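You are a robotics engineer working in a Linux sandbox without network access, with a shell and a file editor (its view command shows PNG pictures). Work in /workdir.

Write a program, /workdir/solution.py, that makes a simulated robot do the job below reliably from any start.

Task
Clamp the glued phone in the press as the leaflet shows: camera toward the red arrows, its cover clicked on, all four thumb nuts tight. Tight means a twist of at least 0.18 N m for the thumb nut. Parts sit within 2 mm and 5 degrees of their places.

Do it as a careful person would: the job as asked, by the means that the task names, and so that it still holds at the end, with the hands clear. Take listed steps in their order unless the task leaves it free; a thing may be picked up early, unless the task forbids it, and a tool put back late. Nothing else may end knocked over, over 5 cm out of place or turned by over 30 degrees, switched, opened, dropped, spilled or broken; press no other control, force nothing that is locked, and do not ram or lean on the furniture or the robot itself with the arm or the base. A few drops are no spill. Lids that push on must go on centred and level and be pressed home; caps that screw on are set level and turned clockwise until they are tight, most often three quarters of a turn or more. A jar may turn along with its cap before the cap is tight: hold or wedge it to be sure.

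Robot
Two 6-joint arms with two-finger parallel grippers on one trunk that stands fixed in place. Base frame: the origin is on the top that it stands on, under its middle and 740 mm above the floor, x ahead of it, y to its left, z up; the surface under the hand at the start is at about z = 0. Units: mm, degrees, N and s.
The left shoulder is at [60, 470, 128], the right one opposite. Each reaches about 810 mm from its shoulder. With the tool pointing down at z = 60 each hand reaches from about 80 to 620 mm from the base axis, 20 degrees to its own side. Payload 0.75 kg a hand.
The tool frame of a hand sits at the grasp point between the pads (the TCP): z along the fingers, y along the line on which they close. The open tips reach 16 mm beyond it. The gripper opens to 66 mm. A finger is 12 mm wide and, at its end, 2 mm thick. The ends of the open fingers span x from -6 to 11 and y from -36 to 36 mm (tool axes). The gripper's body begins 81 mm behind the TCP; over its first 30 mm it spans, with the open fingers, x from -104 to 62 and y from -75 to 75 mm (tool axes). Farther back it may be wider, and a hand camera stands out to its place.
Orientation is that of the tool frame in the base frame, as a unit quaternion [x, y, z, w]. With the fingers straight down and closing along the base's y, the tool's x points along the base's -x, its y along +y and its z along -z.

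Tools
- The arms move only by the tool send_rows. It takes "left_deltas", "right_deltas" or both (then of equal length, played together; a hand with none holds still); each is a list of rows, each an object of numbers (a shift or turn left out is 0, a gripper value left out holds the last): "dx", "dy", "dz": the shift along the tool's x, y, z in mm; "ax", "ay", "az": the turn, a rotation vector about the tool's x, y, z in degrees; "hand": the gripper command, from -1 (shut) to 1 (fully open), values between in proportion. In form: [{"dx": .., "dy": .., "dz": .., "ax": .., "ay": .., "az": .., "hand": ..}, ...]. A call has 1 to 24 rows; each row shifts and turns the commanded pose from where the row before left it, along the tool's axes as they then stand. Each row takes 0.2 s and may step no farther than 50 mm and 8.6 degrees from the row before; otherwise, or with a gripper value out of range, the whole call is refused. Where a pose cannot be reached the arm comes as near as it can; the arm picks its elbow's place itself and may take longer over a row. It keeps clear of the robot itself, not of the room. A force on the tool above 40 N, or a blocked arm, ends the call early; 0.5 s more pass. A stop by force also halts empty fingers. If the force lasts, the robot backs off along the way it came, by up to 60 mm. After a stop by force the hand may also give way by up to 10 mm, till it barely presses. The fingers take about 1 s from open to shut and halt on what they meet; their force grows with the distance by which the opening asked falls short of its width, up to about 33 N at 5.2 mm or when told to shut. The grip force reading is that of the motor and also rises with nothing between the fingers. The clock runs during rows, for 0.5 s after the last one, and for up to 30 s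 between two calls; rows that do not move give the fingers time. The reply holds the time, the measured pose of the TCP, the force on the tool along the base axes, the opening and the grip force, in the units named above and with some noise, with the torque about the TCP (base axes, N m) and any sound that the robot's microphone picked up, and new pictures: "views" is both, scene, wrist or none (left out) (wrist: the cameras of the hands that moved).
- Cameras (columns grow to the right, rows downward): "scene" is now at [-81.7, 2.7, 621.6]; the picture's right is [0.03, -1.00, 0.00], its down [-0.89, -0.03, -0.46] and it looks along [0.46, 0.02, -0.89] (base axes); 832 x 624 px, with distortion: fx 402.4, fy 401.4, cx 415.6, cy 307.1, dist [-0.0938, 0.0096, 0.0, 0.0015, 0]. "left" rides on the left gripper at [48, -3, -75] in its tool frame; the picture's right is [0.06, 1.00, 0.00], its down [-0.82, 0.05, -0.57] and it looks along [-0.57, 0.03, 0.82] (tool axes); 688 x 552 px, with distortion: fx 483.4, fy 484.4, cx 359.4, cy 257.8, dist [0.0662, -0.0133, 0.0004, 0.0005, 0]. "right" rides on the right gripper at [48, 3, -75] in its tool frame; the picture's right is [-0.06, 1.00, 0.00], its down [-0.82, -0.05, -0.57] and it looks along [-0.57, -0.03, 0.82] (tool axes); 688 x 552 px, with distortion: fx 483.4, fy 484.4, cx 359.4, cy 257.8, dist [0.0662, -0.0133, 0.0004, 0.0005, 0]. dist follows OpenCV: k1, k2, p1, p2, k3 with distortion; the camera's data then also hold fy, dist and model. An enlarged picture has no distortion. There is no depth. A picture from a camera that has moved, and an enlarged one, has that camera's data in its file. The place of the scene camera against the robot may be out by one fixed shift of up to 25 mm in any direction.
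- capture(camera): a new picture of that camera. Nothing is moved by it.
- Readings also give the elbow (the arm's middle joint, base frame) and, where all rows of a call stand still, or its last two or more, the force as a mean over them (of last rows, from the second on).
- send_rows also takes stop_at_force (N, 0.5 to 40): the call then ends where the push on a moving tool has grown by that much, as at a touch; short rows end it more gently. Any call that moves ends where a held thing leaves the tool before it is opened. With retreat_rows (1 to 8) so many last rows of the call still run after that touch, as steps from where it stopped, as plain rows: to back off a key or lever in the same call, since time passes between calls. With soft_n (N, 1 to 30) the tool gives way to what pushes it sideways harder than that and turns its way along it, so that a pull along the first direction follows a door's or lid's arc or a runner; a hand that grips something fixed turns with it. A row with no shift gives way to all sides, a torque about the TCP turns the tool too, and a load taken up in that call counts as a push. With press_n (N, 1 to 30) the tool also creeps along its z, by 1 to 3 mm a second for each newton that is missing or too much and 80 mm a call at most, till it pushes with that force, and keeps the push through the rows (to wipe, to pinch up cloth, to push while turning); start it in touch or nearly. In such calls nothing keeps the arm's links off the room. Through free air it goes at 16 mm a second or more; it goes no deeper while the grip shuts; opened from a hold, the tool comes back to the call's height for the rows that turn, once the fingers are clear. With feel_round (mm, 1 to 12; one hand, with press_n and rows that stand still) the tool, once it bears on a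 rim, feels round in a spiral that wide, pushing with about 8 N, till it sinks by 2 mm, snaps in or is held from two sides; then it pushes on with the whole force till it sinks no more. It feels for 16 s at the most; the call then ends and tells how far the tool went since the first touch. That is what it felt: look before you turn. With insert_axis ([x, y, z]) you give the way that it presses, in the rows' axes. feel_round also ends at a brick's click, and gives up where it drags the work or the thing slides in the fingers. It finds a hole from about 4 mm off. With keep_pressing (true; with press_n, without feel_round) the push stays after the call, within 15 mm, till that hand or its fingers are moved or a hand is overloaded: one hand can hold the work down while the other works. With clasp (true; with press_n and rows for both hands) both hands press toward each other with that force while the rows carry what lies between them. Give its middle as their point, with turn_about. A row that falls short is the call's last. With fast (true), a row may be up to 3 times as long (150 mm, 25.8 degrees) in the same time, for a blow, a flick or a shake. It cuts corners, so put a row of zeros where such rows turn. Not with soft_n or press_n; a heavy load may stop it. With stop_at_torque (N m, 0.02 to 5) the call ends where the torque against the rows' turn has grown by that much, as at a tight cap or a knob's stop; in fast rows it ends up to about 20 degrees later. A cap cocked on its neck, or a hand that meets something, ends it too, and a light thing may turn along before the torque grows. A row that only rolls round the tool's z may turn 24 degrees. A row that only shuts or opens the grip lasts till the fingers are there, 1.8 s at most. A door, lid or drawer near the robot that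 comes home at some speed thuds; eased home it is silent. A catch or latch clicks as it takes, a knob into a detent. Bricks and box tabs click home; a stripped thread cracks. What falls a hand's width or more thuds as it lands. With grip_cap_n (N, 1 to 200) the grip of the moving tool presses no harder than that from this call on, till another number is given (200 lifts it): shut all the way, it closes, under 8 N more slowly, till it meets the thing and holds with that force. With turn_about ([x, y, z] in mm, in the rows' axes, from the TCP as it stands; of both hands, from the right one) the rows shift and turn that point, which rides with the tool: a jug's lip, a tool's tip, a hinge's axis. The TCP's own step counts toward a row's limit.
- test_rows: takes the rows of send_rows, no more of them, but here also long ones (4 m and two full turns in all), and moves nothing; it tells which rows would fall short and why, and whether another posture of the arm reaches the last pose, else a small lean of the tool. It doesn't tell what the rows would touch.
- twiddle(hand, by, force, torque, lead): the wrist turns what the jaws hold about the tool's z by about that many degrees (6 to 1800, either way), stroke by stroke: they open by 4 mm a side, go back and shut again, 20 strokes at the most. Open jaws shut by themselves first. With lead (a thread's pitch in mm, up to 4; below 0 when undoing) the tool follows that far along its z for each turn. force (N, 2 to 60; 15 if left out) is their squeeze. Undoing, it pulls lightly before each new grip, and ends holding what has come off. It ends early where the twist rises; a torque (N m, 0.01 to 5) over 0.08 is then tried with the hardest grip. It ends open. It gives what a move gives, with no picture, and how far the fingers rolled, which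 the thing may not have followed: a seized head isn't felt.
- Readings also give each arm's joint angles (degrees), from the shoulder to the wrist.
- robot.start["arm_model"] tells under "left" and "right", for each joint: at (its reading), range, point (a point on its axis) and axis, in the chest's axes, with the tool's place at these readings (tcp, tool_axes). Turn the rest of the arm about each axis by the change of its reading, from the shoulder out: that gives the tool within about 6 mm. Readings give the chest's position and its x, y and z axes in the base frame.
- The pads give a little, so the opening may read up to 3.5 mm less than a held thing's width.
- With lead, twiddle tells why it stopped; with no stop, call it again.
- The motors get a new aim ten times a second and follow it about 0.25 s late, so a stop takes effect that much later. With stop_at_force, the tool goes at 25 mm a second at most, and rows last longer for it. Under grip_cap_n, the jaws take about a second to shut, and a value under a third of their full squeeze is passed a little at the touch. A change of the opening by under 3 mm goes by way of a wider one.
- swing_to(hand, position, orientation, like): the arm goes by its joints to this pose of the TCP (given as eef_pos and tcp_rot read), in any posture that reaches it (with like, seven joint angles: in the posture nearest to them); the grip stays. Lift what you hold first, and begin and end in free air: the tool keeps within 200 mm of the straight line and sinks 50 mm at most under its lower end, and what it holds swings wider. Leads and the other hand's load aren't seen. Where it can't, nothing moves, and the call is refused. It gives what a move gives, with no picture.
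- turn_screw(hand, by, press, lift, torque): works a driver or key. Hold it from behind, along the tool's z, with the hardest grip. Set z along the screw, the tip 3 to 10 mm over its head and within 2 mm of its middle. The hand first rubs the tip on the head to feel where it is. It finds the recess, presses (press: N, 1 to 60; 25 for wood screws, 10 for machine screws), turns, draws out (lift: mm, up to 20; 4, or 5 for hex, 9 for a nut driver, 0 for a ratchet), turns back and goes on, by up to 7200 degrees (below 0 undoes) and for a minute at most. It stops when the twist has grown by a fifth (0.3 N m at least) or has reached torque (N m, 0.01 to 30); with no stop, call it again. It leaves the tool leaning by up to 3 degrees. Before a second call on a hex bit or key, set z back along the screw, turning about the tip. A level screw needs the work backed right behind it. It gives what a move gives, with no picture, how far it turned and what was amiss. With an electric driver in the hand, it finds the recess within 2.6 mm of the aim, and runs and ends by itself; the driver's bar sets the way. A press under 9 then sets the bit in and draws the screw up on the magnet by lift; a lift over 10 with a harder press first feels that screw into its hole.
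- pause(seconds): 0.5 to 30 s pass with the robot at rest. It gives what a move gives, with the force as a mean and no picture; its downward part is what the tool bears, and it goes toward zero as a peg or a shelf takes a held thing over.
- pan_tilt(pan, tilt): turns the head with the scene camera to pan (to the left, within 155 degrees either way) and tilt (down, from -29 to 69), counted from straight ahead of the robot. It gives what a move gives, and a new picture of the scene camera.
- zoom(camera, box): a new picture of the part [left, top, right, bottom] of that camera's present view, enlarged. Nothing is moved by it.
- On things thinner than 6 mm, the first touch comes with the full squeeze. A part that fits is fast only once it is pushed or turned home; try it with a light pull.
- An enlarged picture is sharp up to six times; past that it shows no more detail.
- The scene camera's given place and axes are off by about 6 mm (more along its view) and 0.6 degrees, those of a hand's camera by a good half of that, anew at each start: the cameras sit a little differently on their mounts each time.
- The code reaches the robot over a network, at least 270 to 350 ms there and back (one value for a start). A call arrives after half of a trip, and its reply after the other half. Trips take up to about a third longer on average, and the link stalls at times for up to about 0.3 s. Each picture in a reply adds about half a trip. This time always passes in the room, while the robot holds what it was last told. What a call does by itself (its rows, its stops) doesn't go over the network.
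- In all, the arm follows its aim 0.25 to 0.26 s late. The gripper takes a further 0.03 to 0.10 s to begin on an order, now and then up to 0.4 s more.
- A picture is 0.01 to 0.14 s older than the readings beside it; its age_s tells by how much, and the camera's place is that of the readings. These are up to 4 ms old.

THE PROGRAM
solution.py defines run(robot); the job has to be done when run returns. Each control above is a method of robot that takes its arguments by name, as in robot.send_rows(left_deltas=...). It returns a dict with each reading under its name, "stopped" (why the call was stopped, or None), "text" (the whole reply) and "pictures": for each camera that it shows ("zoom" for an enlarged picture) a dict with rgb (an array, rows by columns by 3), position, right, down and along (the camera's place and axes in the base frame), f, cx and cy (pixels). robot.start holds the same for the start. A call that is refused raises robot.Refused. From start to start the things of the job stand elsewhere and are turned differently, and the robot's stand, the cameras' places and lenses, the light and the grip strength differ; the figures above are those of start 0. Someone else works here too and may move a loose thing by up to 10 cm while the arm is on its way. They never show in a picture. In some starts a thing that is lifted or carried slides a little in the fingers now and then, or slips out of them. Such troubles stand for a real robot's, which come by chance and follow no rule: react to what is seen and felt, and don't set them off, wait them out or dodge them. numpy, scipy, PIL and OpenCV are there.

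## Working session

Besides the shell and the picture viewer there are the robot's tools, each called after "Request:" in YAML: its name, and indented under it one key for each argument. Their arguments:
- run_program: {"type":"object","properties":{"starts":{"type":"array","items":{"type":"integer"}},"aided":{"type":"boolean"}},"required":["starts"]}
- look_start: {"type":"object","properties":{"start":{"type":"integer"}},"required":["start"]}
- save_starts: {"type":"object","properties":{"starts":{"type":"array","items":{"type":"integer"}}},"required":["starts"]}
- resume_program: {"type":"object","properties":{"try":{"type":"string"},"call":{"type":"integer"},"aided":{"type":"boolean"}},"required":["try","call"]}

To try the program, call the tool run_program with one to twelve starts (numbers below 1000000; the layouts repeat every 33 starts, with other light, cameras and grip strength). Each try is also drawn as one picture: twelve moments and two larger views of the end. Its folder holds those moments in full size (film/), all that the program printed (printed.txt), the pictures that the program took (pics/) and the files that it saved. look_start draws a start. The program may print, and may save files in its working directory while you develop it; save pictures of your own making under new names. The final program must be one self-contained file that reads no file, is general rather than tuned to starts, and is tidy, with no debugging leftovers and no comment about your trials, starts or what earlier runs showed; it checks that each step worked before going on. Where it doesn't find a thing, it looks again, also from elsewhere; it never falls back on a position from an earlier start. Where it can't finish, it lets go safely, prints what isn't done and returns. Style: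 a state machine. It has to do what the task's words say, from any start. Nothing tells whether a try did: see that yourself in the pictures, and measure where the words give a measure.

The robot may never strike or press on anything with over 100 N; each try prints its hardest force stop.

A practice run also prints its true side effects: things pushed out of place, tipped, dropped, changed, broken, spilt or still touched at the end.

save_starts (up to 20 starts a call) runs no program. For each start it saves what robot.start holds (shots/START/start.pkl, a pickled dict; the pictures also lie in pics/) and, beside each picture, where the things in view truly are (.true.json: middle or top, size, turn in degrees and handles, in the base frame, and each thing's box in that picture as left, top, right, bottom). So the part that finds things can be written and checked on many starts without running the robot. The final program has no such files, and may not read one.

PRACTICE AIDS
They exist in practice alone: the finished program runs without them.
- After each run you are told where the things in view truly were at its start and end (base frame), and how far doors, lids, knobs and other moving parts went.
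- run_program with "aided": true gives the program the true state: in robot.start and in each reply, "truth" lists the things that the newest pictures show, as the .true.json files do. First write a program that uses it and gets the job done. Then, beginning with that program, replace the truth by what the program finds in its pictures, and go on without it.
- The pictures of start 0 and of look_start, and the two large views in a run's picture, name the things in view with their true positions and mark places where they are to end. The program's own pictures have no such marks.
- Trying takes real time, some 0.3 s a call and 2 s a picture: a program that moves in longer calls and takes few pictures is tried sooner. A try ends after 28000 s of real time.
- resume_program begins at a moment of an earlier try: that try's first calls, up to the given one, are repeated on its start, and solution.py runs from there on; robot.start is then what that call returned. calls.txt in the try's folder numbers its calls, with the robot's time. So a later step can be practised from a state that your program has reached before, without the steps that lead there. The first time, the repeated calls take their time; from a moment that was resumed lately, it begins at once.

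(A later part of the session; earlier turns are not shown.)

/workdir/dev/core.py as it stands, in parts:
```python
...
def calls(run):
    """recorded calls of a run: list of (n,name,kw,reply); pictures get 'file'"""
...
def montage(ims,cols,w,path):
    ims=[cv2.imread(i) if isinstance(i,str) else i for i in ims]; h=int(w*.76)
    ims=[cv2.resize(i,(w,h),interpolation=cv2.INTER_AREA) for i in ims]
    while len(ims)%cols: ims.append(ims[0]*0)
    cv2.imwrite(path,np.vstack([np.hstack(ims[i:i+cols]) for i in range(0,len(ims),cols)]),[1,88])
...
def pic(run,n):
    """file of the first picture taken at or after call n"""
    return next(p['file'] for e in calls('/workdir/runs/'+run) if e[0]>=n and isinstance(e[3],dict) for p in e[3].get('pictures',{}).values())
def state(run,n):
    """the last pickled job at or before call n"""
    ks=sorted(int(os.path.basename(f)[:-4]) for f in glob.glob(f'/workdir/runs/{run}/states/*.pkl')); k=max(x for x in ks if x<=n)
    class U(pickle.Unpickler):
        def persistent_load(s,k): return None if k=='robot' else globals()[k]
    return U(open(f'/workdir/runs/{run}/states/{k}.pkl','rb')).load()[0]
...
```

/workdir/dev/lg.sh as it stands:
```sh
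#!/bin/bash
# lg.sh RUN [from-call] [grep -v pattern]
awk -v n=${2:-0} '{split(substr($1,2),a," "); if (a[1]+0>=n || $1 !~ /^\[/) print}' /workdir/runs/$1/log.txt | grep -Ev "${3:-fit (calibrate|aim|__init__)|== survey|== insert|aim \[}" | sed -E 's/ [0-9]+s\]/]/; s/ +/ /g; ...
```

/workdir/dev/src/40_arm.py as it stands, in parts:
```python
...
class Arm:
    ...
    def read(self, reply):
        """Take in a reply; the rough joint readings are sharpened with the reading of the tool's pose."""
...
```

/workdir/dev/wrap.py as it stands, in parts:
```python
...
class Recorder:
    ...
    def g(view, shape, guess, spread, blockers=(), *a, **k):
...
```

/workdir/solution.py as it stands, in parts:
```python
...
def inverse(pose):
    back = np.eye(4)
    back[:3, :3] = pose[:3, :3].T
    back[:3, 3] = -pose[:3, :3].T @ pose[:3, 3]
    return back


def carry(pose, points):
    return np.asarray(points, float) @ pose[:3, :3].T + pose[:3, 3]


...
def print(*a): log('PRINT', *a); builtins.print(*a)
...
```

```bash
cd /workdir && dev/lg.sh 020_start12 380 'fit |== survey|PRINT Setback in survey|== recover' | head -70;  dev/lg.sh 020_start5 640 'fit |== survey|PRINT Setback in survey|== recover' | grep -A45 'fetch nut' | head -120
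```

```text
[380] == insert ring right from [86.76 -111.74 3.58] t0 to [278.69 26.65 54.95] lean 0 cost 0.9 seat
[382] look_in_hand True [-0.69 -1.55 -0.73 -0.44 -0.49 -0.10] w 18.0 est [278.27 26.52 82.84] TRUE [275.0, 26.0, 83.0] yaw 108.0 tilt 0
[382] sight_seat off [-1.05 0.00 1.14 -0.00 0.00 0.27] part in seat [0.62 -0.13 26.75 0.06 0.21 0.00]
[383] edge [-0.80 0.63 3.20 0.01] tilt [0.10 -0.40] {'down': np.True_}
[384] edge [1.45 -0.16 5.12 0.04] tilt [-0.02 -1.11] {'down': np.False_}
[385] settle [-0.65 0.16 0.61 -0.04]
[386] edge [-0.02 -1.31 -5.51 0.18] tilt [-0.48 0.21] w0
[387] edge [-0.11 -1.51 -5.48 -0.11] tilt [-0.72 0.28] w0
[388] edge [-0.23 -1.66 -5.49 -0.15] tilt [-0.94 0.50] w1.2
[389] edge [-0.19 -1.62 -5.46 0.00] tilt [-1.17 0.70] w2.2
[389] lower False at [-35.91 -46.46 54.55]
[391] look_in_hand True [-0.67 -1.55 -0.86 0.06 0.14 -0.03] w 18.0 est [275.47 26.85 84.90] TRUE [272.0, 27.0, 85.0] yaw 108.0 tilt 1
[391] sight_seat off [-0.72 0.07 1.05 -0.00 0.00 0.23] part in seat [-2.50 0.13 28.90 -1.16 0.10 -0.00]
[393] look_in_hand True [-0.70 -1.55 -0.82 0.10 -0.25 0.09] w 18.0 est [275.02 26.66 87.12] TRUE [271.0, 27.0, 87.0] yaw 108.0 tilt 0
[393] sight_seat off [-0.76 -0.01 1.05 -0.00 0.00 0.43] part in seat [-2.91 0.03 31.13 0.32 -0.08 -0.00]
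[395] look_in_hand True [-0.69 -1.55 -0.84 0.19 -0.15 0.48] w 18.0 est [276.16 25.55 83.90] TRUE [272.0, 25.0, 84.0] yaw 108.0 tilt 1
[395] sight_seat off [-0.14 0.33 0.74 -0.00 0.00 0.06] part in seat [-2.39 -1.42 28.21 -0.70 -0.09 -0.00]
[397] look_in_hand True [-0.66 -1.56 -0.89 0.20 -0.05 0.61] w 18.0 est [276.79 27.71 86.02] TRUE [273.0, 28.0, 86.0] yaw 108.0 tilt 0
[397] sight_seat off [-0.54 -0.11 0.88 -0.00 0.00 -0.10] part in seat [-1.36 1.17 30.19 -0.03 -0.11 0.00]
[398] edge [-0.84 -1.09 1.67 -0.04] tilt [0.16 0.35] {'down': np.True_}
[399] edge [1.36 1.71 5.71 0.18] tilt [1.13 -0.29] {'down': np.False_}
[401] edge [0.29 1.16 1.42 0.19] tilt [0.46 -0.32] {'down': np.False_}
[402] edge [0.96 0.19 0.67 -0.29] tilt [-0.23 -0.34] {'down': np.False_}
[402] settle [0.84 -0.27 -0.83 -0.29]
[403] edge [0.46 -0.57 -5.94 0.08] tilt [-0.51 0.00] w0
[404] edge [0.25 -0.82 -5.88 0.00] tilt [-0.52 0.34] w0
[405] edge [-1.47 0.02 0.30 0.15] tilt [-0.34 0.59] w1.2
[405] lower True at [-34.11 -48.15 48.54]
[406] edge [-1.29 -0.10 -0.72 -0.07] tilt [-0.41 0.21] w0
[406] lower True at [-34.27 -48.04 39.55]
[407] set_opening 29.9 -> 30.0
[408] == check ring right from [86.76 -111.74 3.58] t0 to [278.69 26.65 54.95] lean 0 cost 0.9 seat
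[410] inspect ring [-0.54 -0.59 -0.19] TRUE [275.0, 26.0, 55.0] yaw 108.0 tilt 0 press [313.88 74.71] -0.12
[413] == fetch nut left from [435.04 44.48 12.95] t0 to [278.98 122.79 65.80] lean 0 cost 1.2 seat
[415] PRINT Setback in fetch: the nut is no longer where it was seen.
[416] set_opening 36 -> 35.8
[421] == fetch nut left from [106.85 -27.74 6.49] t0 to [278.98 122.79 65.80] lean 0 cost 0.1 seat
[425] edge [0.24 -0.48 4.02 -0.17] tilt [-0.35 -0.06] {'down': np.False_}
[425] settle [0.24 -0.48 2.02 -0.17]
[426] edge [0.33 0.73 0.25 0.03] tilt [-0.20 -0.05] 
[427] set_opening 0 -> 24.8
[428] == insert nut left from [106.85 -27.74 6.49] t0 to [278.98 122.79 65.80] lean 0 cost 0.1 seat
[430] look_in_hand True [1.67 -0.11 -3.04 0.06 -0.30 -0.02] w 24.8 est [276.01 122.26 92.18] TRUE [448.0, -41.0, 13.0] yaw 67.0 tilt 0
[430] sight_seat off [-0.07 -0.25 -0.30 -0.00 0.00 0.06] part in seat [-2.90 -0.28 26.68 -0.16 0.01 0.00]
[432] look_in_hand True [1.55 -0.10 -2.89 0.04 -0.42 -0.01] w 24.8 est [277.70 121.91 88.83] TRUE [448.0, -41.0, 13.0] yaw 67.0 tilt 0
[432] sight_seat off [-0.21 -0.39 -0.26 -0.00 0.00 0.02] part in seat [-1.07 -0.49 23.29 -0.20 -0.01 -0.00]
[433] edge [0.97 0.53 0.45 0.04] tilt [0.03 0.17] {'down': np.True_}
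[434] edge [0.95 0.17 0.83 0.03] tilt [-0.16 0.39] {'down': np.False_}
[434] settle [0.56 -0.04 -0.67 0.03]
[435] edge [-0.14 -0.54 -2.01 0.14] tilt [-0.24 0.57] w0
[436] edge [-0.33 -0.25 -1.95 -0.15] tilt [-0.15 0.63] w0
[436] lower True at [-34.96 47.84 55.49]
[437] STOPPED send_rows stopped in row 8 (left hand): the held thing left the tool; the commanded pose is now the measured one
[437] PRINT Setback in insert: the left arm stopped: stopped in row 8 (left hand): the held thing left the tool; the commanded pose is now the measured one.
[438] set_opening 36 -> 36.2
[466] == give_up 
[466] == finish 
[466] PRINT Not done: nut not in place, nut not in place, nut not in place, nut not in place, nut not tight, nut not tight, nut not tight, nut not tight.
[466] cpu 134
[773] == fetch nut left from [138.47 -53.09 6.74] t0 to [279.70 80.99 65.80] lean 0 cost 0.5 seat
[777] edge [-0.48 -2.24 2.75 -0.06] tilt [-0.55 0.09] {'down': np.False_}
[778] edge [-1.01 -0.83 3.30 0.05] tilt [-0.14 0.09] {'down': np.False_}
[779] edge [-0.13 -0.58 4.90 0.12] tilt [-0.17 -0.42] {'down': np.False_}
[779] settle [-0.13 -0.58 2.90 0.12]
[780] edge [-0.22 1.52 -1.96 0.08] tilt [0.41 -0.39] 
[781] edge [-0.27 0.78 -0.13 -0.12] tilt [0.18 -0.42] 
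[782] set_opening 0 -> 24.7
[783] == insert nut left from [138.47 -53.09 6.74] t0 to [279.70 80.99 65.80] lean 0 cost 0.5 seat
[785] look_in_hand True [0.83 0.47 -2.73 -0.37 -0.07 0.08] w 24.7 est [279.43 82.23 93.02] TRUE [277.0, 78.0, 94.0] yaw -14.0 tilt 0
[785] sight_seat off [-0.33 -0.00 0.03 0.00 -0.00 -0.13] part in seat [0.06 1.24 27.19 -0.13 -0.11 -0.00]
[786] edge [-0.09 0.21 -0.71 0.16] tilt [0.61 0.14] {'down': np.True_}
[786] settle [-0.09 0.21 -2.21 0.16]
[787] edge [-0.09 0.82 -1.15 0.09] tilt [0.75 0.12] w0
[787] lower True at [-35.26 47.27 54.98]
[788] roll_to (-160.0,) twist -0.17 w 7.2 lag -1.03 tip [277.61 72.65 64.02]
[789] look_in_hand False [0.83 0.47 -2.73 -0.37 -0.07 0.08] w 7.2 est [278.47 71.72 70.26] TRUE [275.0, 87.0, 72.0] yaw -24.0 tilt 0
[789] PRINT Setback in insert: the nut is not in the fingers as it should be.
[790] set_opening 36 -> 36.0
[820] == give_up 
[820] == finish 
[820] PRINT Not done: nut not in place, nut not in place, nut not in place, nut not in place, nut not tight, nut not tight, nut not tight, nut not tight.
[820] cpu 189
```

```bash
cd /workdir && cat > tmp/v1.py <<'E'
exec(open('/workdir/dev/core.py').read())
ims=[pic('020_start0',n) for n in (361,367,373,398)]+[pic('019_start2',n) for n in (411,423,447,461,469)]
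montage(ims,3,640,'tmp/a.jpg')
E
python3 tmp/v1.py
```

```text
(no output)
```

View /workdir/tmp/a.jpg

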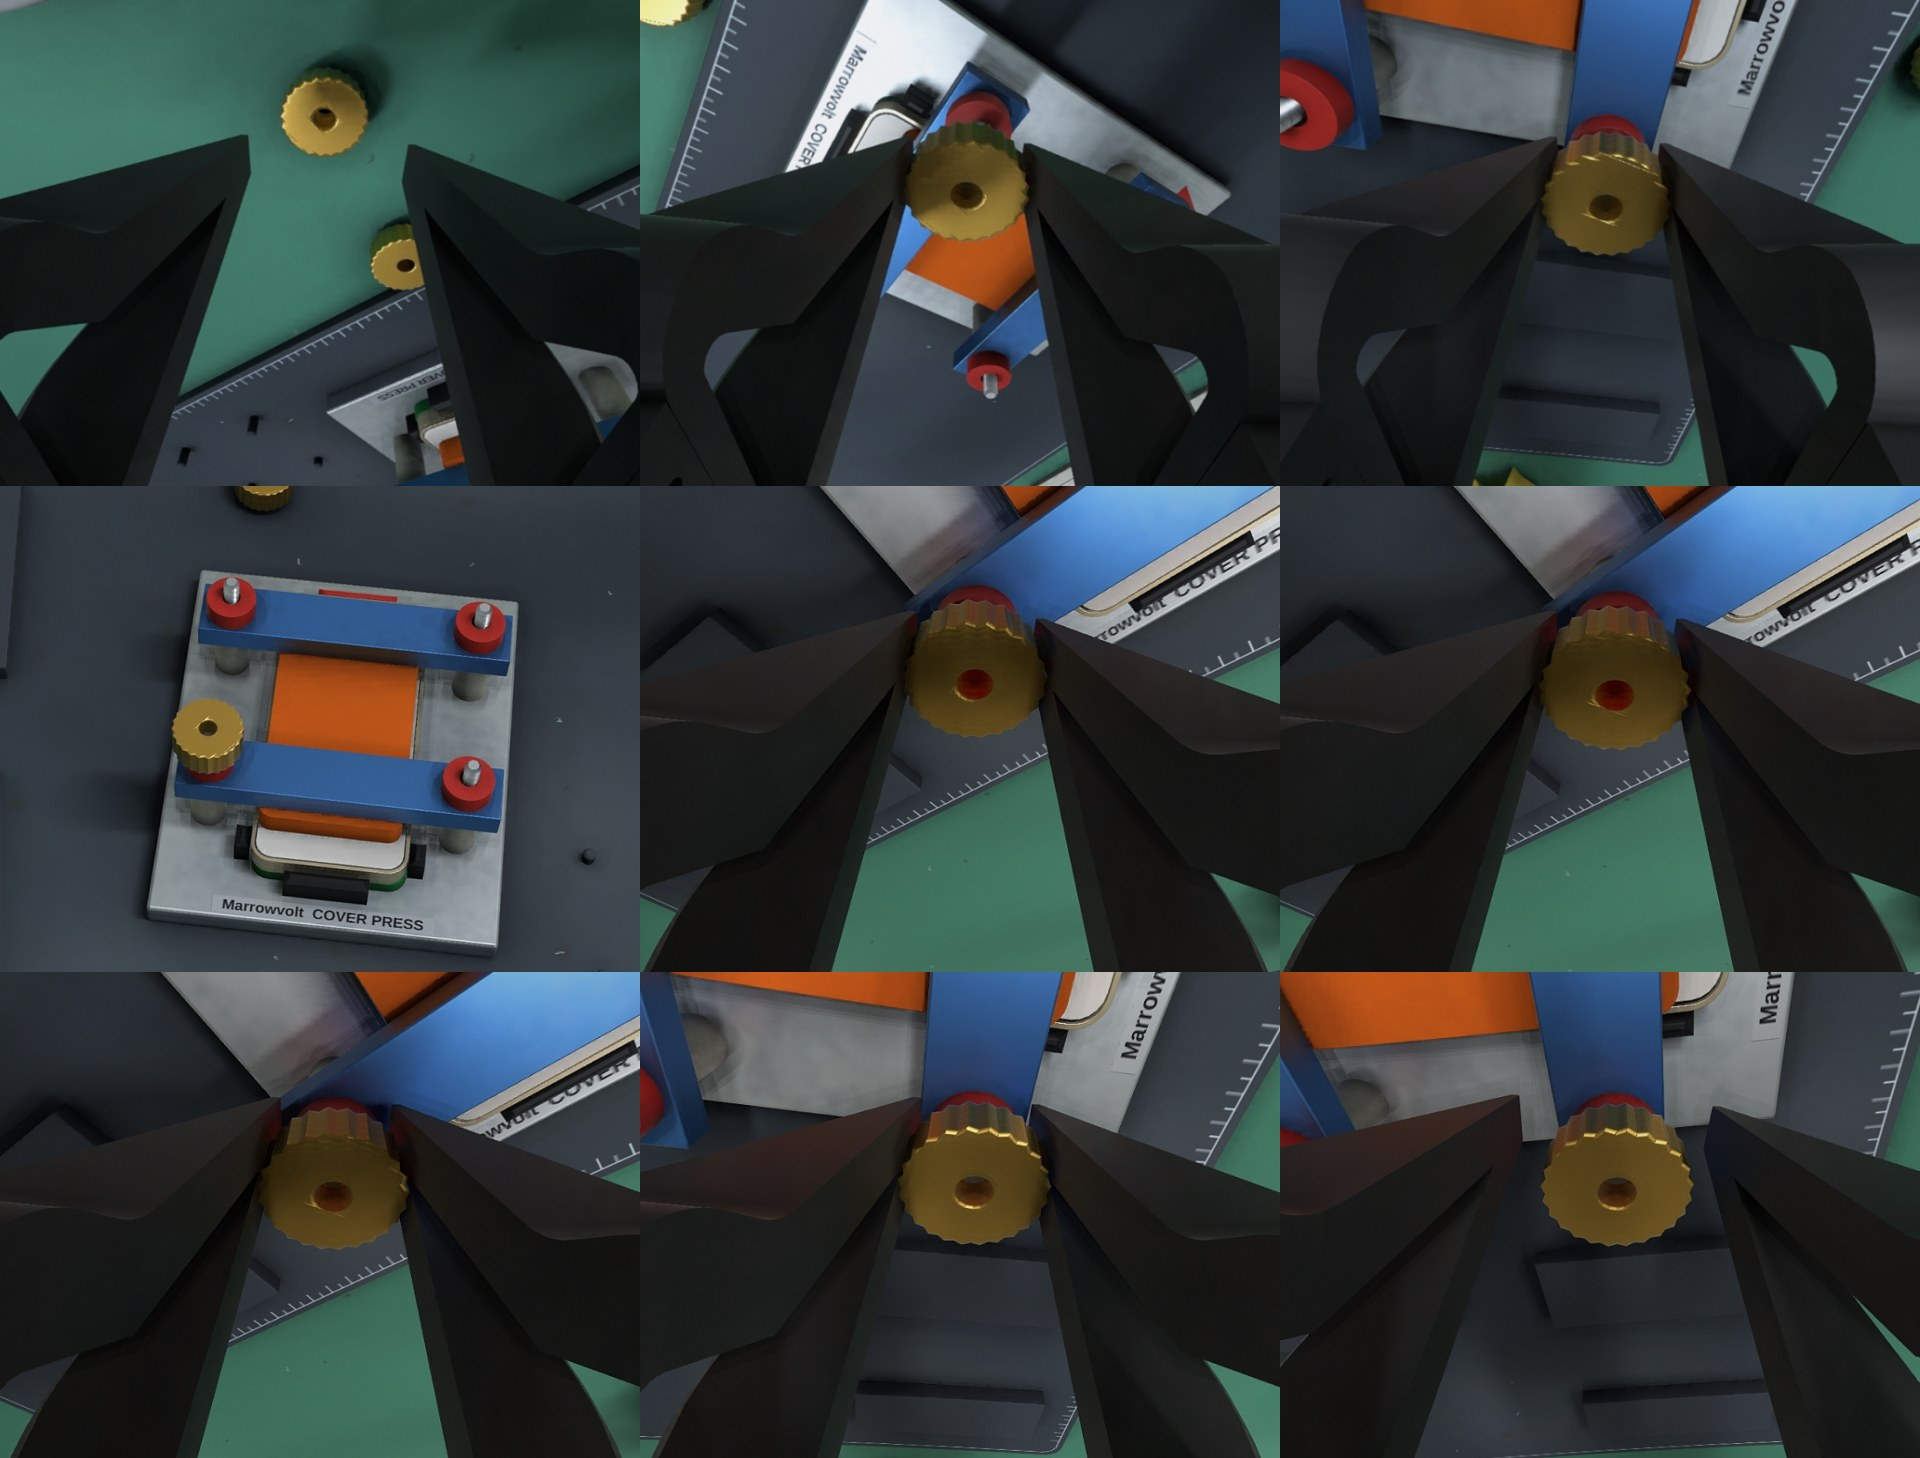

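```bash
cd /workdir && grep -n "roll_to'" solution.py; cat > tmp/v2.py <<'E'
exec(open('/workdir/dev/core.py').read())
for run,a,b in (('020_start0',370,394),('019_start2',405,462),('020_start5',786,790),('020_start12',434,438)):
    print(run)
    job=state(run,a)
    arm=job.rig.arms[0]
    for n,name,kw,r in calls('/workdir/runs/'+run):
        if a<=n<=b and isinstance(r,dict) and name=='send_rows':
            arm.read(r); T=inverse(job.bench.press)@arm.tool
            print(n,'tip',carry(T,[0,0,16])-[-35,48,0],'tilt',T[:2,2]*57.3,'w',arm.opening,'g',r['left_grip_force'],'F',r['left_wrist_force'],'M',r['left_moment'])
E
python3 tmp/v2.py
```

```text
1730:_spy(Arm, 'roll_to', lambda s, r, *a, **k: f'{a} twist {r} w {s.opening} lag {(s.angles - s.aims)[5]:.2f} tip {carry(s.tool, [0, 0, 16])}')
020_start0
370 tip [ 1.64 -1.73 58.07] tilt [0.22 0.13] w 24.6 g 33.1 F [0.5, -2.7, 6.2] M [0.4, 0.08, -0.03]
371 tip [ 1.03 -1.30 48.33] tilt [0.19 0.15] w 24.6 g 32.7 F [2.7, -5.1, 13.0] M [0.4, 0.1, 0.0]
372 tip [ 0.02  1.22 44.49] tilt [-0.11  0.78] w 22.7 g 33.0 F [-3.7, 8.2, 5.3] M [0.09, 0.02, -0.08]
374 tip [-0.46  0.38 43.32] tilt [-0.06  0.77] w 23.4 g 14.4 F [-0.2, -1.8, 7.4] M [0.01, 0.09, 0.09]
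375 tip [ 0.55  0.03 42.81] tilt [-0.09  0.55] w 36.3 g 0.1 F [-3.9, 5.0, 1.6] M [-0.12, 0.02, 0.0]
376 tip [ 0.72  0.16 41.64] tilt [-0.04  0.57] w 24.9 g 12.3 F [-4.0, 8.0, -0.7] M [0.08, -0.12, 0.03]
377 tip [ 0.81 -0.07 41.49] tilt [0.01 0.57] w 35.7 g 0.1 F [-3.0, 6.4, 0.5] M [-0.2, -0.13, -0.04]
378 tip [ 0.41  0.18 40.90] tilt [-0.07  0.63] w 23.5 g 11.3 F [0.2, 0.6, 4.0] M [0.17, 0.15, 0.09]
379 tip [ 0.43 -0.52 40.86] tilt [-0.08  0.51] w 35.4 g 0.0 F [3.0, -6.0, 3.7] M [0.36, 0.12, -0.09]
380 tip [ 0.76  0.04 40.37] tilt [-0.05  0.59] w 23.4 g 12.5 F [1.2, -4.0, 3.1] M [0.38, 0.04, 0.0]
381 tip [ 0.46  0.65 40.07] tilt [-0.16  0.81] w 36.5 g 0.1 F [-4.8, 8.9, -1.5] M [-0.21, -0.06, -0.03]
382 tip [ 0.03  0.14 39.53] tilt [-0.24  0.70] w 25.0 g 12.6 F [-3.5, 6.0, -0.1] M [-0.38, -0.04, 0.1]
383 tip [ 0.20  0.07 39.50] tilt [-0.21  0.74] w 36.1 g 0.1 F [-3.0, 6.7, -0.9] M [-0.06, -0.09, -0.03]
384 tip [ 0.46  0.16 39.21] tilt [-0.19  0.76] w 23.4 g 12.2 F [-2.8, 4.2, -0.4] M [0.0, -0.05, 0.06]
385 tip [ 0.51  0.41 39.22] tilt [-0.22  0.84] w 35.6 g 0.0 F [-2.9, 5.5, -0.3] M [-0.12, -0.09, -0.01]
386 tip [ 0.07  0.22 38.78] tilt [-0.23  0.87] w 23.3 g 12.8 F [-3.1, 6.2, -0.3] M [-0.42, -0.1, 0.09]
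387 tip [ 0.37  0.49 38.69] tilt [-0.17  0.94] w 36.6 g 0.1 F [3.6, -7.7, 2.5] M [0.31, 0.26, 0.02]
388 tip [ 9.91  0.22 39.30] tilt [0.78 0.18] w 21.2 g 12.0 F [0.9, 4.7, -1.5] M [0.14, -0.22, 0.21]
389 tip [ 9.78  0.10 39.28] tilt [0.72 0.22] w 20.6 g 31.4 F [2.6, 3.3, 0.3] M [-0.44, -0.34, 0.15]
390 tip [ 9.70  0.02 39.26] tilt [0.66 0.20] w 20.2 g 29.4 F [1.2, 5.4, 0.3] M [-0.25, -0.27, 0.26]
391 tip [ 9.65 -0.33 39.40] tilt [0.68 0.16] w 19.1 g 26.8 F [1.0, 4.8, 0.2] M [-0.03, -0.13, 0.12]
392 tip [ 1.13  0.34 38.50] tilt [-0.29  0.92] w 36.3 g 0.2 F [0.8, -3.2, 1.9] M [0.03, -0.12, -0.07]
393 tip [-4.30  6.45 38.59] tilt [-1.40  2.43] w 0.1 g 25.4 F [2.3, -1.2, 1.2] M [0.35, 0.14, -0.01]
394 tip [-4.87  5.84 38.81] tilt [-1.39  2.35] w 36.2 g 0.1 F [0.3, 0.9, 0.4] M [0.27, 0.0, -0.03]
019_start2
405 tip [ 0.98 -0.67 48.20] tilt [-0.33 -0.19] w 23.2 g 31.2 F [0.8, 0.9, 10.8] M [0.4, 0.28, 0.02]
407 tip [ 1.02 -0.59 48.10] tilt [-0.33 -0.20] w 23.2 g 31.3 F [3.7, -4.6, 13.2] M [0.45, 0.25, -0.03]
409 tip [ 1.02 -0.84 48.11] tilt [-0.28 -0.27] w 23.5 g 13.4 F [-3.5, 6.7, 6.0] M [-0.31, -0.16, 0.05]
410 tip [ 0.62 -0.12 47.60] tilt [-0.40 -0.09] w 23.5 g 13.3 F [-2.2, 4.7, 8.4] M [0.1, 0.05, 0.06]
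412 tip [ 0.62 -0.12 47.69] tilt [-0.39 -0.10] w 38.5 g 0.1 F [-1.2, 1.5, -1.0] M [-0.16, -0.11, 0.02]
413 tip [-0.18  0.53 42.69] tilt [-0.67  0.34] w 38.5 g 0.0 F [-5.5, 10.8, -1.2] M [-0.39, -0.11, 0.02]
414 tip [ 0.12 -0.03 42.58] tilt [-0.60  0.18] w 38.5 g 0.1 F [-1.2, 4.0, 3.3] M [0.35, 0.2, 0.02]
415 tip [ 0.61 -1.04 42.54] tilt [-0.44  0.02] w 23.7 g 10.3 F [-3.3, 5.9, 1.2] M [-0.42, -0.07, 0.06]
416 tip [ 0.95 -0.74 41.96] tilt [-0.48 -0.00] w 23.4 g 10.8 F [1.7, -1.6, 4.7] M [0.2, 0.22, 0.07]
418 tip [ 0.95 -0.74 41.96] tilt [-0.48 -0.00] w 38.7 g 0.1 F [-1.2, 1.6, -0.4] M [-0.13, -0.14, 0.04]
419 tip [ 0.97 -0.84 41.49] tilt [-0.46 -0.00] w 38.7 g 0.0 F [-0.3, -0.4, 3.1] M [0.17, 0.02, -0.03]
420 tip [ 0.19  0.36 41.41] tilt [-0.70  0.31] w 38.7 g 0.0 F [-1.4, 3.0, -0.7] M [-0.27, -0.28, -0.04]
421 tip [ 0.22  1.57 41.52] tilt [-0.77  0.59] w 24.1 g 10.8 F [1.8, -0.6, 4.4] M [0.33, 0.24, 0.0]
422 tip [-0.31  0.23 41.22] tilt [-0.84  0.41] w 23.5 g 9.7 F [-0.5, -0.7, 1.3] M [-0.01, -0.1, 0.08]
424 tip [-0.40  0.25 41.11] tilt [-0.91  0.40] w 38.7 g 0.0 F [3.7, -4.4, 3.6] M [0.33, 0.19, 0.02]
425 tip [-0.93  0.93 40.02] tilt [-0.92  0.54] w 38.7 g 0.0 F [4.1, -8.0, 2.6] M [0.33, 0.18, -0.09]
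426 tip [ 0.20 -1.22 39.64] tilt [-0.61 -0.03] w 38.7 g 0.0 F [1.9, -2.0, 2.9] M [0.29, 0.3, -0.01]
427 tip [ 0.69 -0.99 39.49] tilt [-0.53  0.01] w 22.3 g 13.0 F [1.0, -1.6, 1.7] M [0.08, 0.03, 0.02]
428 tip [ 1.39 -1.03 38.84] tilt [-0.44  0.28] w 21.9 g 10.4 F [1.2, -1.3, 0.4] M [-0.03, -0.13, 0.03]
430 tip [ 1.33 -1.00 38.76] tilt [-0.46  0.31] w 37.8 g 0.0 F [-0.2, 0.6, -0.7] M [-0.19, -0.14, -0.01]
431 tip [ 1.20 -1.37 38.79] tilt [-0.48  0.25] w 37.8 g 0.0 F [-0.3, 0.1, -1.0] M [-0.15, -0.22, -0.06]
432 tip [ 0.31 -0.10 38.58] tilt [-0.73  0.60] w 37.8 g 0.1 F [0.5, -0.7, 0.2] M [-0.3, -0.3, -0.03]
433 tip [ 0.23  1.29 37.98] tilt [-0.88  0.81] w 21.9 g 10.8 F [2.7, -2.2, 0.9] M [0.03, 0.08, -0.01]
434 tip [-1.83  2.64 37.43] tilt [-1.15  1.30] w 21.8 g 10.8 F [-3.3, 5.7, -4.4] M [-0.2, -0.24, 0.05]
436 tip [-2.13  2.29 37.52] tilt [-1.26  1.24] w 38.1 g 0.0 F [-2.2, 3.7, -2.3] M [0.05, -0.09, -0.03]
437 tip [-1.56  1.60 37.58] tilt [-1.03  1.04] w 38.1 g 0.1 F [-0.8, 1.9, -1.7] M [-0.4, -0.08, 0.0]
438 tip [ 0.86 -1.16 37.55] tilt [-0.39  0.29] w 38.1 g 0.0 F [3.1, -6.7, 1.7] M [0.28, 0.31, 0.01]
439 tip [ 0.02 -1.45 37.61] tilt [-0.38  0.34] w 22.0 g 10.0 F [1.7, -1.1, -0.2] M [-0.08, 0.24, 0.02]
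440 tip [ 1.64 -0.03 36.26] tilt [-0.28  0.49] w 21.6 g 12.3 F [3.8, -5.1, 0.0] M [0.37, 0.14, 0.03]
442 tip [ 1.53  0.04 36.24] tilt [-0.29  0.47] w 37.8 g 0.1 F [0.2, -0.2, -0.6] M [-0.2, -0.13, -0.03]
443 tip [ 0.89 -0.36 36.64] tilt [-0.37  0.46] w 37.8 g 0.2 F [-2.4, 5.4, -2.0] M [-0.12, -0.12, -0.02]
444 tip [ 0.32  0.20 36.94] tilt [-0.49  0.68] w 37.8 g 0.1 F [0.4, 0.2, -0.4] M [-0.01, -0.02, -0.02]
445 tip [-0.03  0.43 36.94] tilt [-0.60  0.73] w 22.3 g 11.1 F [1.8, -1.3, 0.2] M [0.26, 0.01, -0.04]
446 tip [ 1.07  0.28 36.28] tilt [-0.62  0.62] w 21.9 g 10.2 F [-0.5, 2.1, -0.2] M [-0.15, -0.03, 0.1]
448 tip [ 0.56  0.07 36.24] tilt [-0.76  0.57] w 38.0 g 0.1 F [0.0, 0.7, -0.3] M [0.06, -0.11, -0.01]
449 tip [-0.46  0.44 36.69] tilt [-0.75  0.77] w 38.0 g 0.0 F [-1.1, 2.7, -1.8] M [-0.2, -0.09, -0.02]
450 tip [-0.24  0.31 36.88] tilt [-0.72  0.77] w 38.0 g 0.0 F [-1.6, 2.8, -0.8] M [0.25, 0.27, 0.02]
451 tip [-0.00  0.13 37.10] tilt [-0.62  0.75] w 23.4 g 11.2 F [-3.0, 3.7, -0.4] M [-0.02, 0.07, 0.05]
452 tip [ 1.65 -0.32 35.82] tilt [-0.25  0.61] w 22.2 g 11.1 F [-0.6, 1.8, 0.4] M [-0.19, 0.0, 0.24]
454 tip [ 1.11 -0.59 35.95] tilt [-0.39  0.56] w 38.0 g 0.0 F [-2.9, 6.4, -3.4] M [-0.28, -0.28, -0.05]
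455 tip [ 0.98 -0.92 36.26] tilt [-0.37  0.45] w 38.0 g 0.0 F [1.7, -2.6, -1.0] M [0.03, 0.02, 0.0]
456 tip [ 0.29 -0.04 36.19] tilt [-0.51  0.71] w 38.0 g 0.1 F [5.2, -7.1, -1.2] M [-0.18, -0.12, -0.03]
457 tip [-0.02  1.20 36.28] tilt [-0.61  1.01] w 21.7 g 31.3 F [3.2, -4.4, -0.2] M [0.29, 0.01, -0.11]
458 tip [-0.02  1.13 36.19] tilt [-0.65  0.98] w 21.7 g 30.5 F [-0.1, 2.2, 0.4] M [0.13, -0.13, 0.29]
459 tip [-0.11  1.16 36.15] tilt [-0.71  0.98] w 21.4 g 30.9 F [-2.7, 3.8, 0.9] M [-0.28, -0.35, 0.45]
460 tip [-0.05  1.07 36.07] tilt [-0.75  0.97] w 21.4 g 30.7 F [-2.3, 3.4, -0.4] M [-0.11, -0.31, 0.49]
462 tip [-0.12  1.04 36.07] tilt [-0.81  0.94] w 21.4 g 30.6 F [-2.5, 5.2, -0.2] M [-0.28, -0.4, 0.53]
020_start5
786 tip [-0.28 -1.18 59.52] tilt [-0.22 -0.73] w 24.7 g 33.2 F [2.1, -2.6, 6.0] M [0.29, 0.3, 0.03]
787 tip [-0.29 -1.78 48.46] tilt [-0.24 -0.87] w 24.7 g 33.0 F [1.0, -3.9, 9.5] M [0.43, 0.26, -0.03]
788 tip [-2.17 -8.32 48.02] tilt [-0.02 -2.19] w 7.2 g 33.0 F [-1.7, -5.0, -0.4] M [0.08, 0.12, -0.17]
790 tip [ 0.27 -2.99 46.72] tilt [-0.02 -1.19] w 36.0 g 0.1 F [-0.1, -2.3, 4.0] M [-0.41, -0.08, 0.03]
020_start12
434 tip [ 0.08 -1.60 57.50] tilt [0.21 0.54] w 24.8 g 33.3 F [1.9, -2.6, 4.2] M [0.05, 0.14, 0.01]
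435 tip [ 0.77 -1.10 48.85] tilt [0.40 0.62] w 24.1 g 32.9 F [4.1, -3.3, 11.9] M [0.37, 0.18, -0.03]
436 tip [ 0.97 -1.39 48.79] tilt [0.45 0.53] w 24.0 g 33.1 F [3.9, -4.8, 12.2] M [0.41, 0.01, -0.07]
437 tip [ -3.28 -10.07  46.32] tilt [ 0.45 -1.02] w 0.0 g 25.7 F [-0.6, -0.6, -1.1] M [-0.15, -0.2, -0.01]
438 tip [ -3.40 -10.04  46.27] tilt [ 0.39 -1.03] w 36.2 g 0.0 F [-0.5, -1.0, -0.1] M [-0.07, -0.11, -0.02]
```

```bash
cd /workdir && cat > tmp/v3.py <<'E'
exec(open('/workdir/dev/core.py').read())
for run in ('020_start0','020_start5','020_start12','017_start2'):
    print(run); last=None; g=set()
    for n,name,kw,r in calls('/workdir/runs/'+run):
        if not isinstance(r,dict): continue
        if name=='send_rows' and any(row.get('hand')==-1 for k in ('left_deltas','right_deltas') for row in kw.get(k,[])) and kw.get('grip_cap_n')==200:
            s='left' if 'left_deltas' in kw else 'right'; g.add((s[0],round(r[s+'_grip_force'])))
        T=r.get('truth')
        if not T: continue
        T=T['things'] if isinstance(T,dict) else T
        d={t['name']:(t['centre'],t['yaw']) for t in T if t['name'] in('orange press pad','glued phone')}
        if len(d)==2 and d['orange press pad'][0][2] in (34,35,36) and d!=last: print(n,d); last=d
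    print(sorted(g))
E
python3 tmp/v3.py; dev/lg.sh 020_start5 0 'xxx' | grep -E "== (insert|check)" | cut -c1-50 | tr '\n' ';' | cut -c1-2500
```

```text
020_start0
136 {'glued phone': ([310.0, -25.0, 26.0], -90.0), 'orange press pad': ([310.0, -24.0, 35.0], 90.0)}
378 {'glued phone': ([310.0, -25.0, 26.0], -90.0), 'orange press pad': ([310.0, -25.0, 35.0], 90.0)}
388 {'glued phone': ([308.0, -24.0, 26.0], -90.0), 'orange press pad': ([308.0, -23.0, 35.0], 90.0)}
389 {'glued phone': ([308.0, -23.0, 26.0], -90.0), 'orange press pad': ([308.0, -23.0, 35.0], 90.0)}
390 {'glued phone': ([308.0, -23.0, 26.0], -90.0), 'orange press pad': ([308.0, -22.0, 35.0], 90.0)}
391 {'glued phone': ([307.0, -22.0, 26.0], -90.0), 'orange press pad': ([307.0, -22.0, 35.0], 90.0)}
393 {'glued phone': ([320.0, -38.0, 26.0], -96.0), 'orange press pad': ([320.0, -37.0, 35.0], 83.0)}
[('l', 31), ('l', 32), ('l', 33), ('r', 32), ('r', 33)]
020_start5
131 {'glued phone': ([311.0, 25.0, 26.0], -90.0), 'orange press pad': ([310.0, 25.0, 36.0], 90.0)}
133 {'glued phone': ([311.0, 25.0, 26.0], -90.0), 'orange press pad': ([310.0, 25.0, 35.0], 90.0)}
243 {'glued phone': ([311.0, 25.0, 26.0], -90.0), 'orange press pad': ([311.0, 25.0, 35.0], 90.0)}
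320 {'glued phone': ([311.0, 26.0, 26.0], -90.0), 'orange press pad': ([311.0, 25.0, 35.0], 90.0)}
334 {'glued phone': ([311.0, 26.0, 26.0], -90.0), 'orange press pad': ([311.0, 26.0, 35.0], 90.0)}
370 {'glued phone': ([312.0, 26.0, 26.0], -90.0), 'orange press pad': ([311.0, 26.0, 35.0], 90.0)}
489 {'glued phone': ([312.0, 27.0, 26.0], -90.0), 'orange press pad': ([311.0, 26.0, 35.0], 90.0)}
490 {'glued phone': ([312.0, 27.0, 26.0], -90.0), 'orange press pad': ([311.0, 27.0, 35.0], 90.0)}
499 {'glued phone': ([312.0, 27.0, 26.0], -90.0), 'orange press pad': ([312.0, 27.0, 35.0], 90.0)}
510 {'glued phone': ([312.0, 27.0, 26.0], -90.0), 'orange press pad': ([310.0, 27.0, 35.0], 90.0)}
606 {'glued phone': ([312.0, 28.0, 26.0], -90.0), 'orange press pad': ([310.0, 27.0, 35.0], 90.0)}
609 {'glued phone': ([312.0, 28.0, 26.0], -90.0), 'orange press pad': ([310.0, 28.0, 35.0], 90.0)}
610 {'glued phone': ([312.0, 28.0, 26.0], -90.0), 'orange press pad': ([311.0, 28.0, 35.0], 90.0)}
611 {'glued phone': ([313.0, 28.0, 26.0], -90.0), 'orange press pad': ([311.0, 28.0, 35.0], 90.0)}
647 {'glued phone': ([313.0, 28.0, 26.0], -90.0), 'orange press pad': ([316.0, 28.0, 35.0], 90.0)}
733 {'glued phone': ([313.0, 28.0, 26.0], -90.0), 'orange press pad': ([316.0, 29.0, 35.0], 90.0)}
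734 {'glued phone': ([313.0, 29.0, 26.0], -90.0), 'orange press pad': ([316.0, 29.0, 35.0], 90.0)}
788 {'glued phone': ([308.0, 37.0, 26.0], -93.0), 'orange press pad': ([311.0, 37.0, 35.0], 87.0)}
[('l', 33), ('r', 25), ('r', 33)]
020_start12
124 {'glued phone': ([311.0, 74.0, 26.0], -90.0), 'orange press pad': ([310.0, 75.0, 36.0], -90.0)}
126 {'glued phone': ([311.0, 75.0, 26.0], -90.0), 'orange press pad': ([310.0, 75.0, 35.0], -90.0)}
245 {'glued phone': ([310.0, 75.0, 26.0], -90.0), 'orange press pad': ([310.0, 75.0, 35.0], -90.0)}
405 {'glued phone': ([311.0, 75.0, 26.0], -90.0), 'orange press pad': ([310.0, 75.0, 35.0], -90.0)}
406 {'glued phone': ([310.0, 75.0, 26.0], -90.0), 'orange press pad': ([310.0, 75.0, 35.0], -90.0)}
435 {'glued phone': ([310.0, 75.0, 26.0], -90.0), 'orange press pad': ([309.0, 75.0, 35.0], -90.0)}
437 {'glued phone': ([307.0, 83.0, 26.0], -93.0), 'orange press pad': ([306.0, 83.0, 35.0], -93.0)}
[('l', 32), ('l', 33), ('r', 32), ('r', 33), ('r', 34)]
017_start2
171 {'glued phone': ([311.0, 24.0, 26.0], -90.0), 'orange press pad': ([309.0, 25.0, 35.0], -90.0)}
316 {'glued phone': ([311.0, 25.0, 26.0], -90.0), 'orange press pad': ([309.0, 26.0, 35.0], -90.0)}
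319 {'glued phone': ([311.0, 25.0, 26.0], -90.0), 'orange press pad': ([313.0, 26.0, 35.0], -90.0)}
320 {'glued phone': ([311.0, 25.0, 26.0], -90.0), 'orange press pad': ([314.0, 26.0, 35.0], -90.0)}
[]
[58] == insert green pad left from [265.66 171.45 ;[66] == check green pad left from [265.66 171.45 1;[77] == insert phone left from [409.08 171.96 17.5;[85] == check phone left from [409.08 171.96 17.58;[97] == insert cover left from [264.05 273.75 15.0;[108] == check cover left from [264.05 273.75 15.0;[127] == insert orange pad left from [384.57 294.8;[134] == check orange pad left from [384.57 294.83;[146] == insert sleeve left from [195.00 11.85 17.;[153] == check sleeve left from [195.00 11.85 17.9;[165] == insert sleeve left from [185.50 -95.12 12;[176] == check sleeve left from [185.50 -95.12 12.;[207] == insert sleeve right from [212.57 3.11 18.;[277] == insert sleeve right from [215.28 3.08 17.;[347] == insert sleeve right from [217.57 4.28 18.;[373] == check sleeve right from [217.57 4.28 18.0;[407] == insert sleeve right from [161.19 0.79 11.;[431] == check sleeve right from [161.19 0.79 11.8;[444] == insert bar right from [393.78 -155.64 9.8;[511] == check bar right from [393.78 -155.64 9.88;[537] == insert bar right from [367.82 -147.36 9.9;[630] == insert bar right from [375.56 -147.24 10.;[648] == check bar right from [375.56 -147.24 10.0;[659] == insert ring left from [462.54 28.62 9.75];[666] == check ring left from [462.54 28.62 9.75] ;[695] == insert ring left from [162.28 1.71 3.48] ;[702] == check ring left from [162.28 1.71 3.48] t;[713] == insert ring right from [89.35 -82.72 3.43;[746] == check ring right from [89.35 -82.72 3.43];[759] == insert ring right from [133.90 -151.71 3.;[768] == check ring right from [133.90 -151.71 3.3;[783] == insert nut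 left from [138.47 -53.09 6.74];
```

```bash
cd /workdir && ls runs/020_start0 runs/020_start0/film; ls runs/*.png 2>/dev/null | tail -3
```

```text
runs/020_start0:
calls.pkl
calls.txt
dbg
film
film.png
log.txt
pics
printed.txt
solution.py
states

runs/020_start0/film:
00_0s.png
01_61s.png
02_140s.png
03_208s.png
04_315s.png
05_528s.png
06_612s.png
07_727s.png
08_813s.png
09_831s.png
10_861s.png
11_867s.png
```

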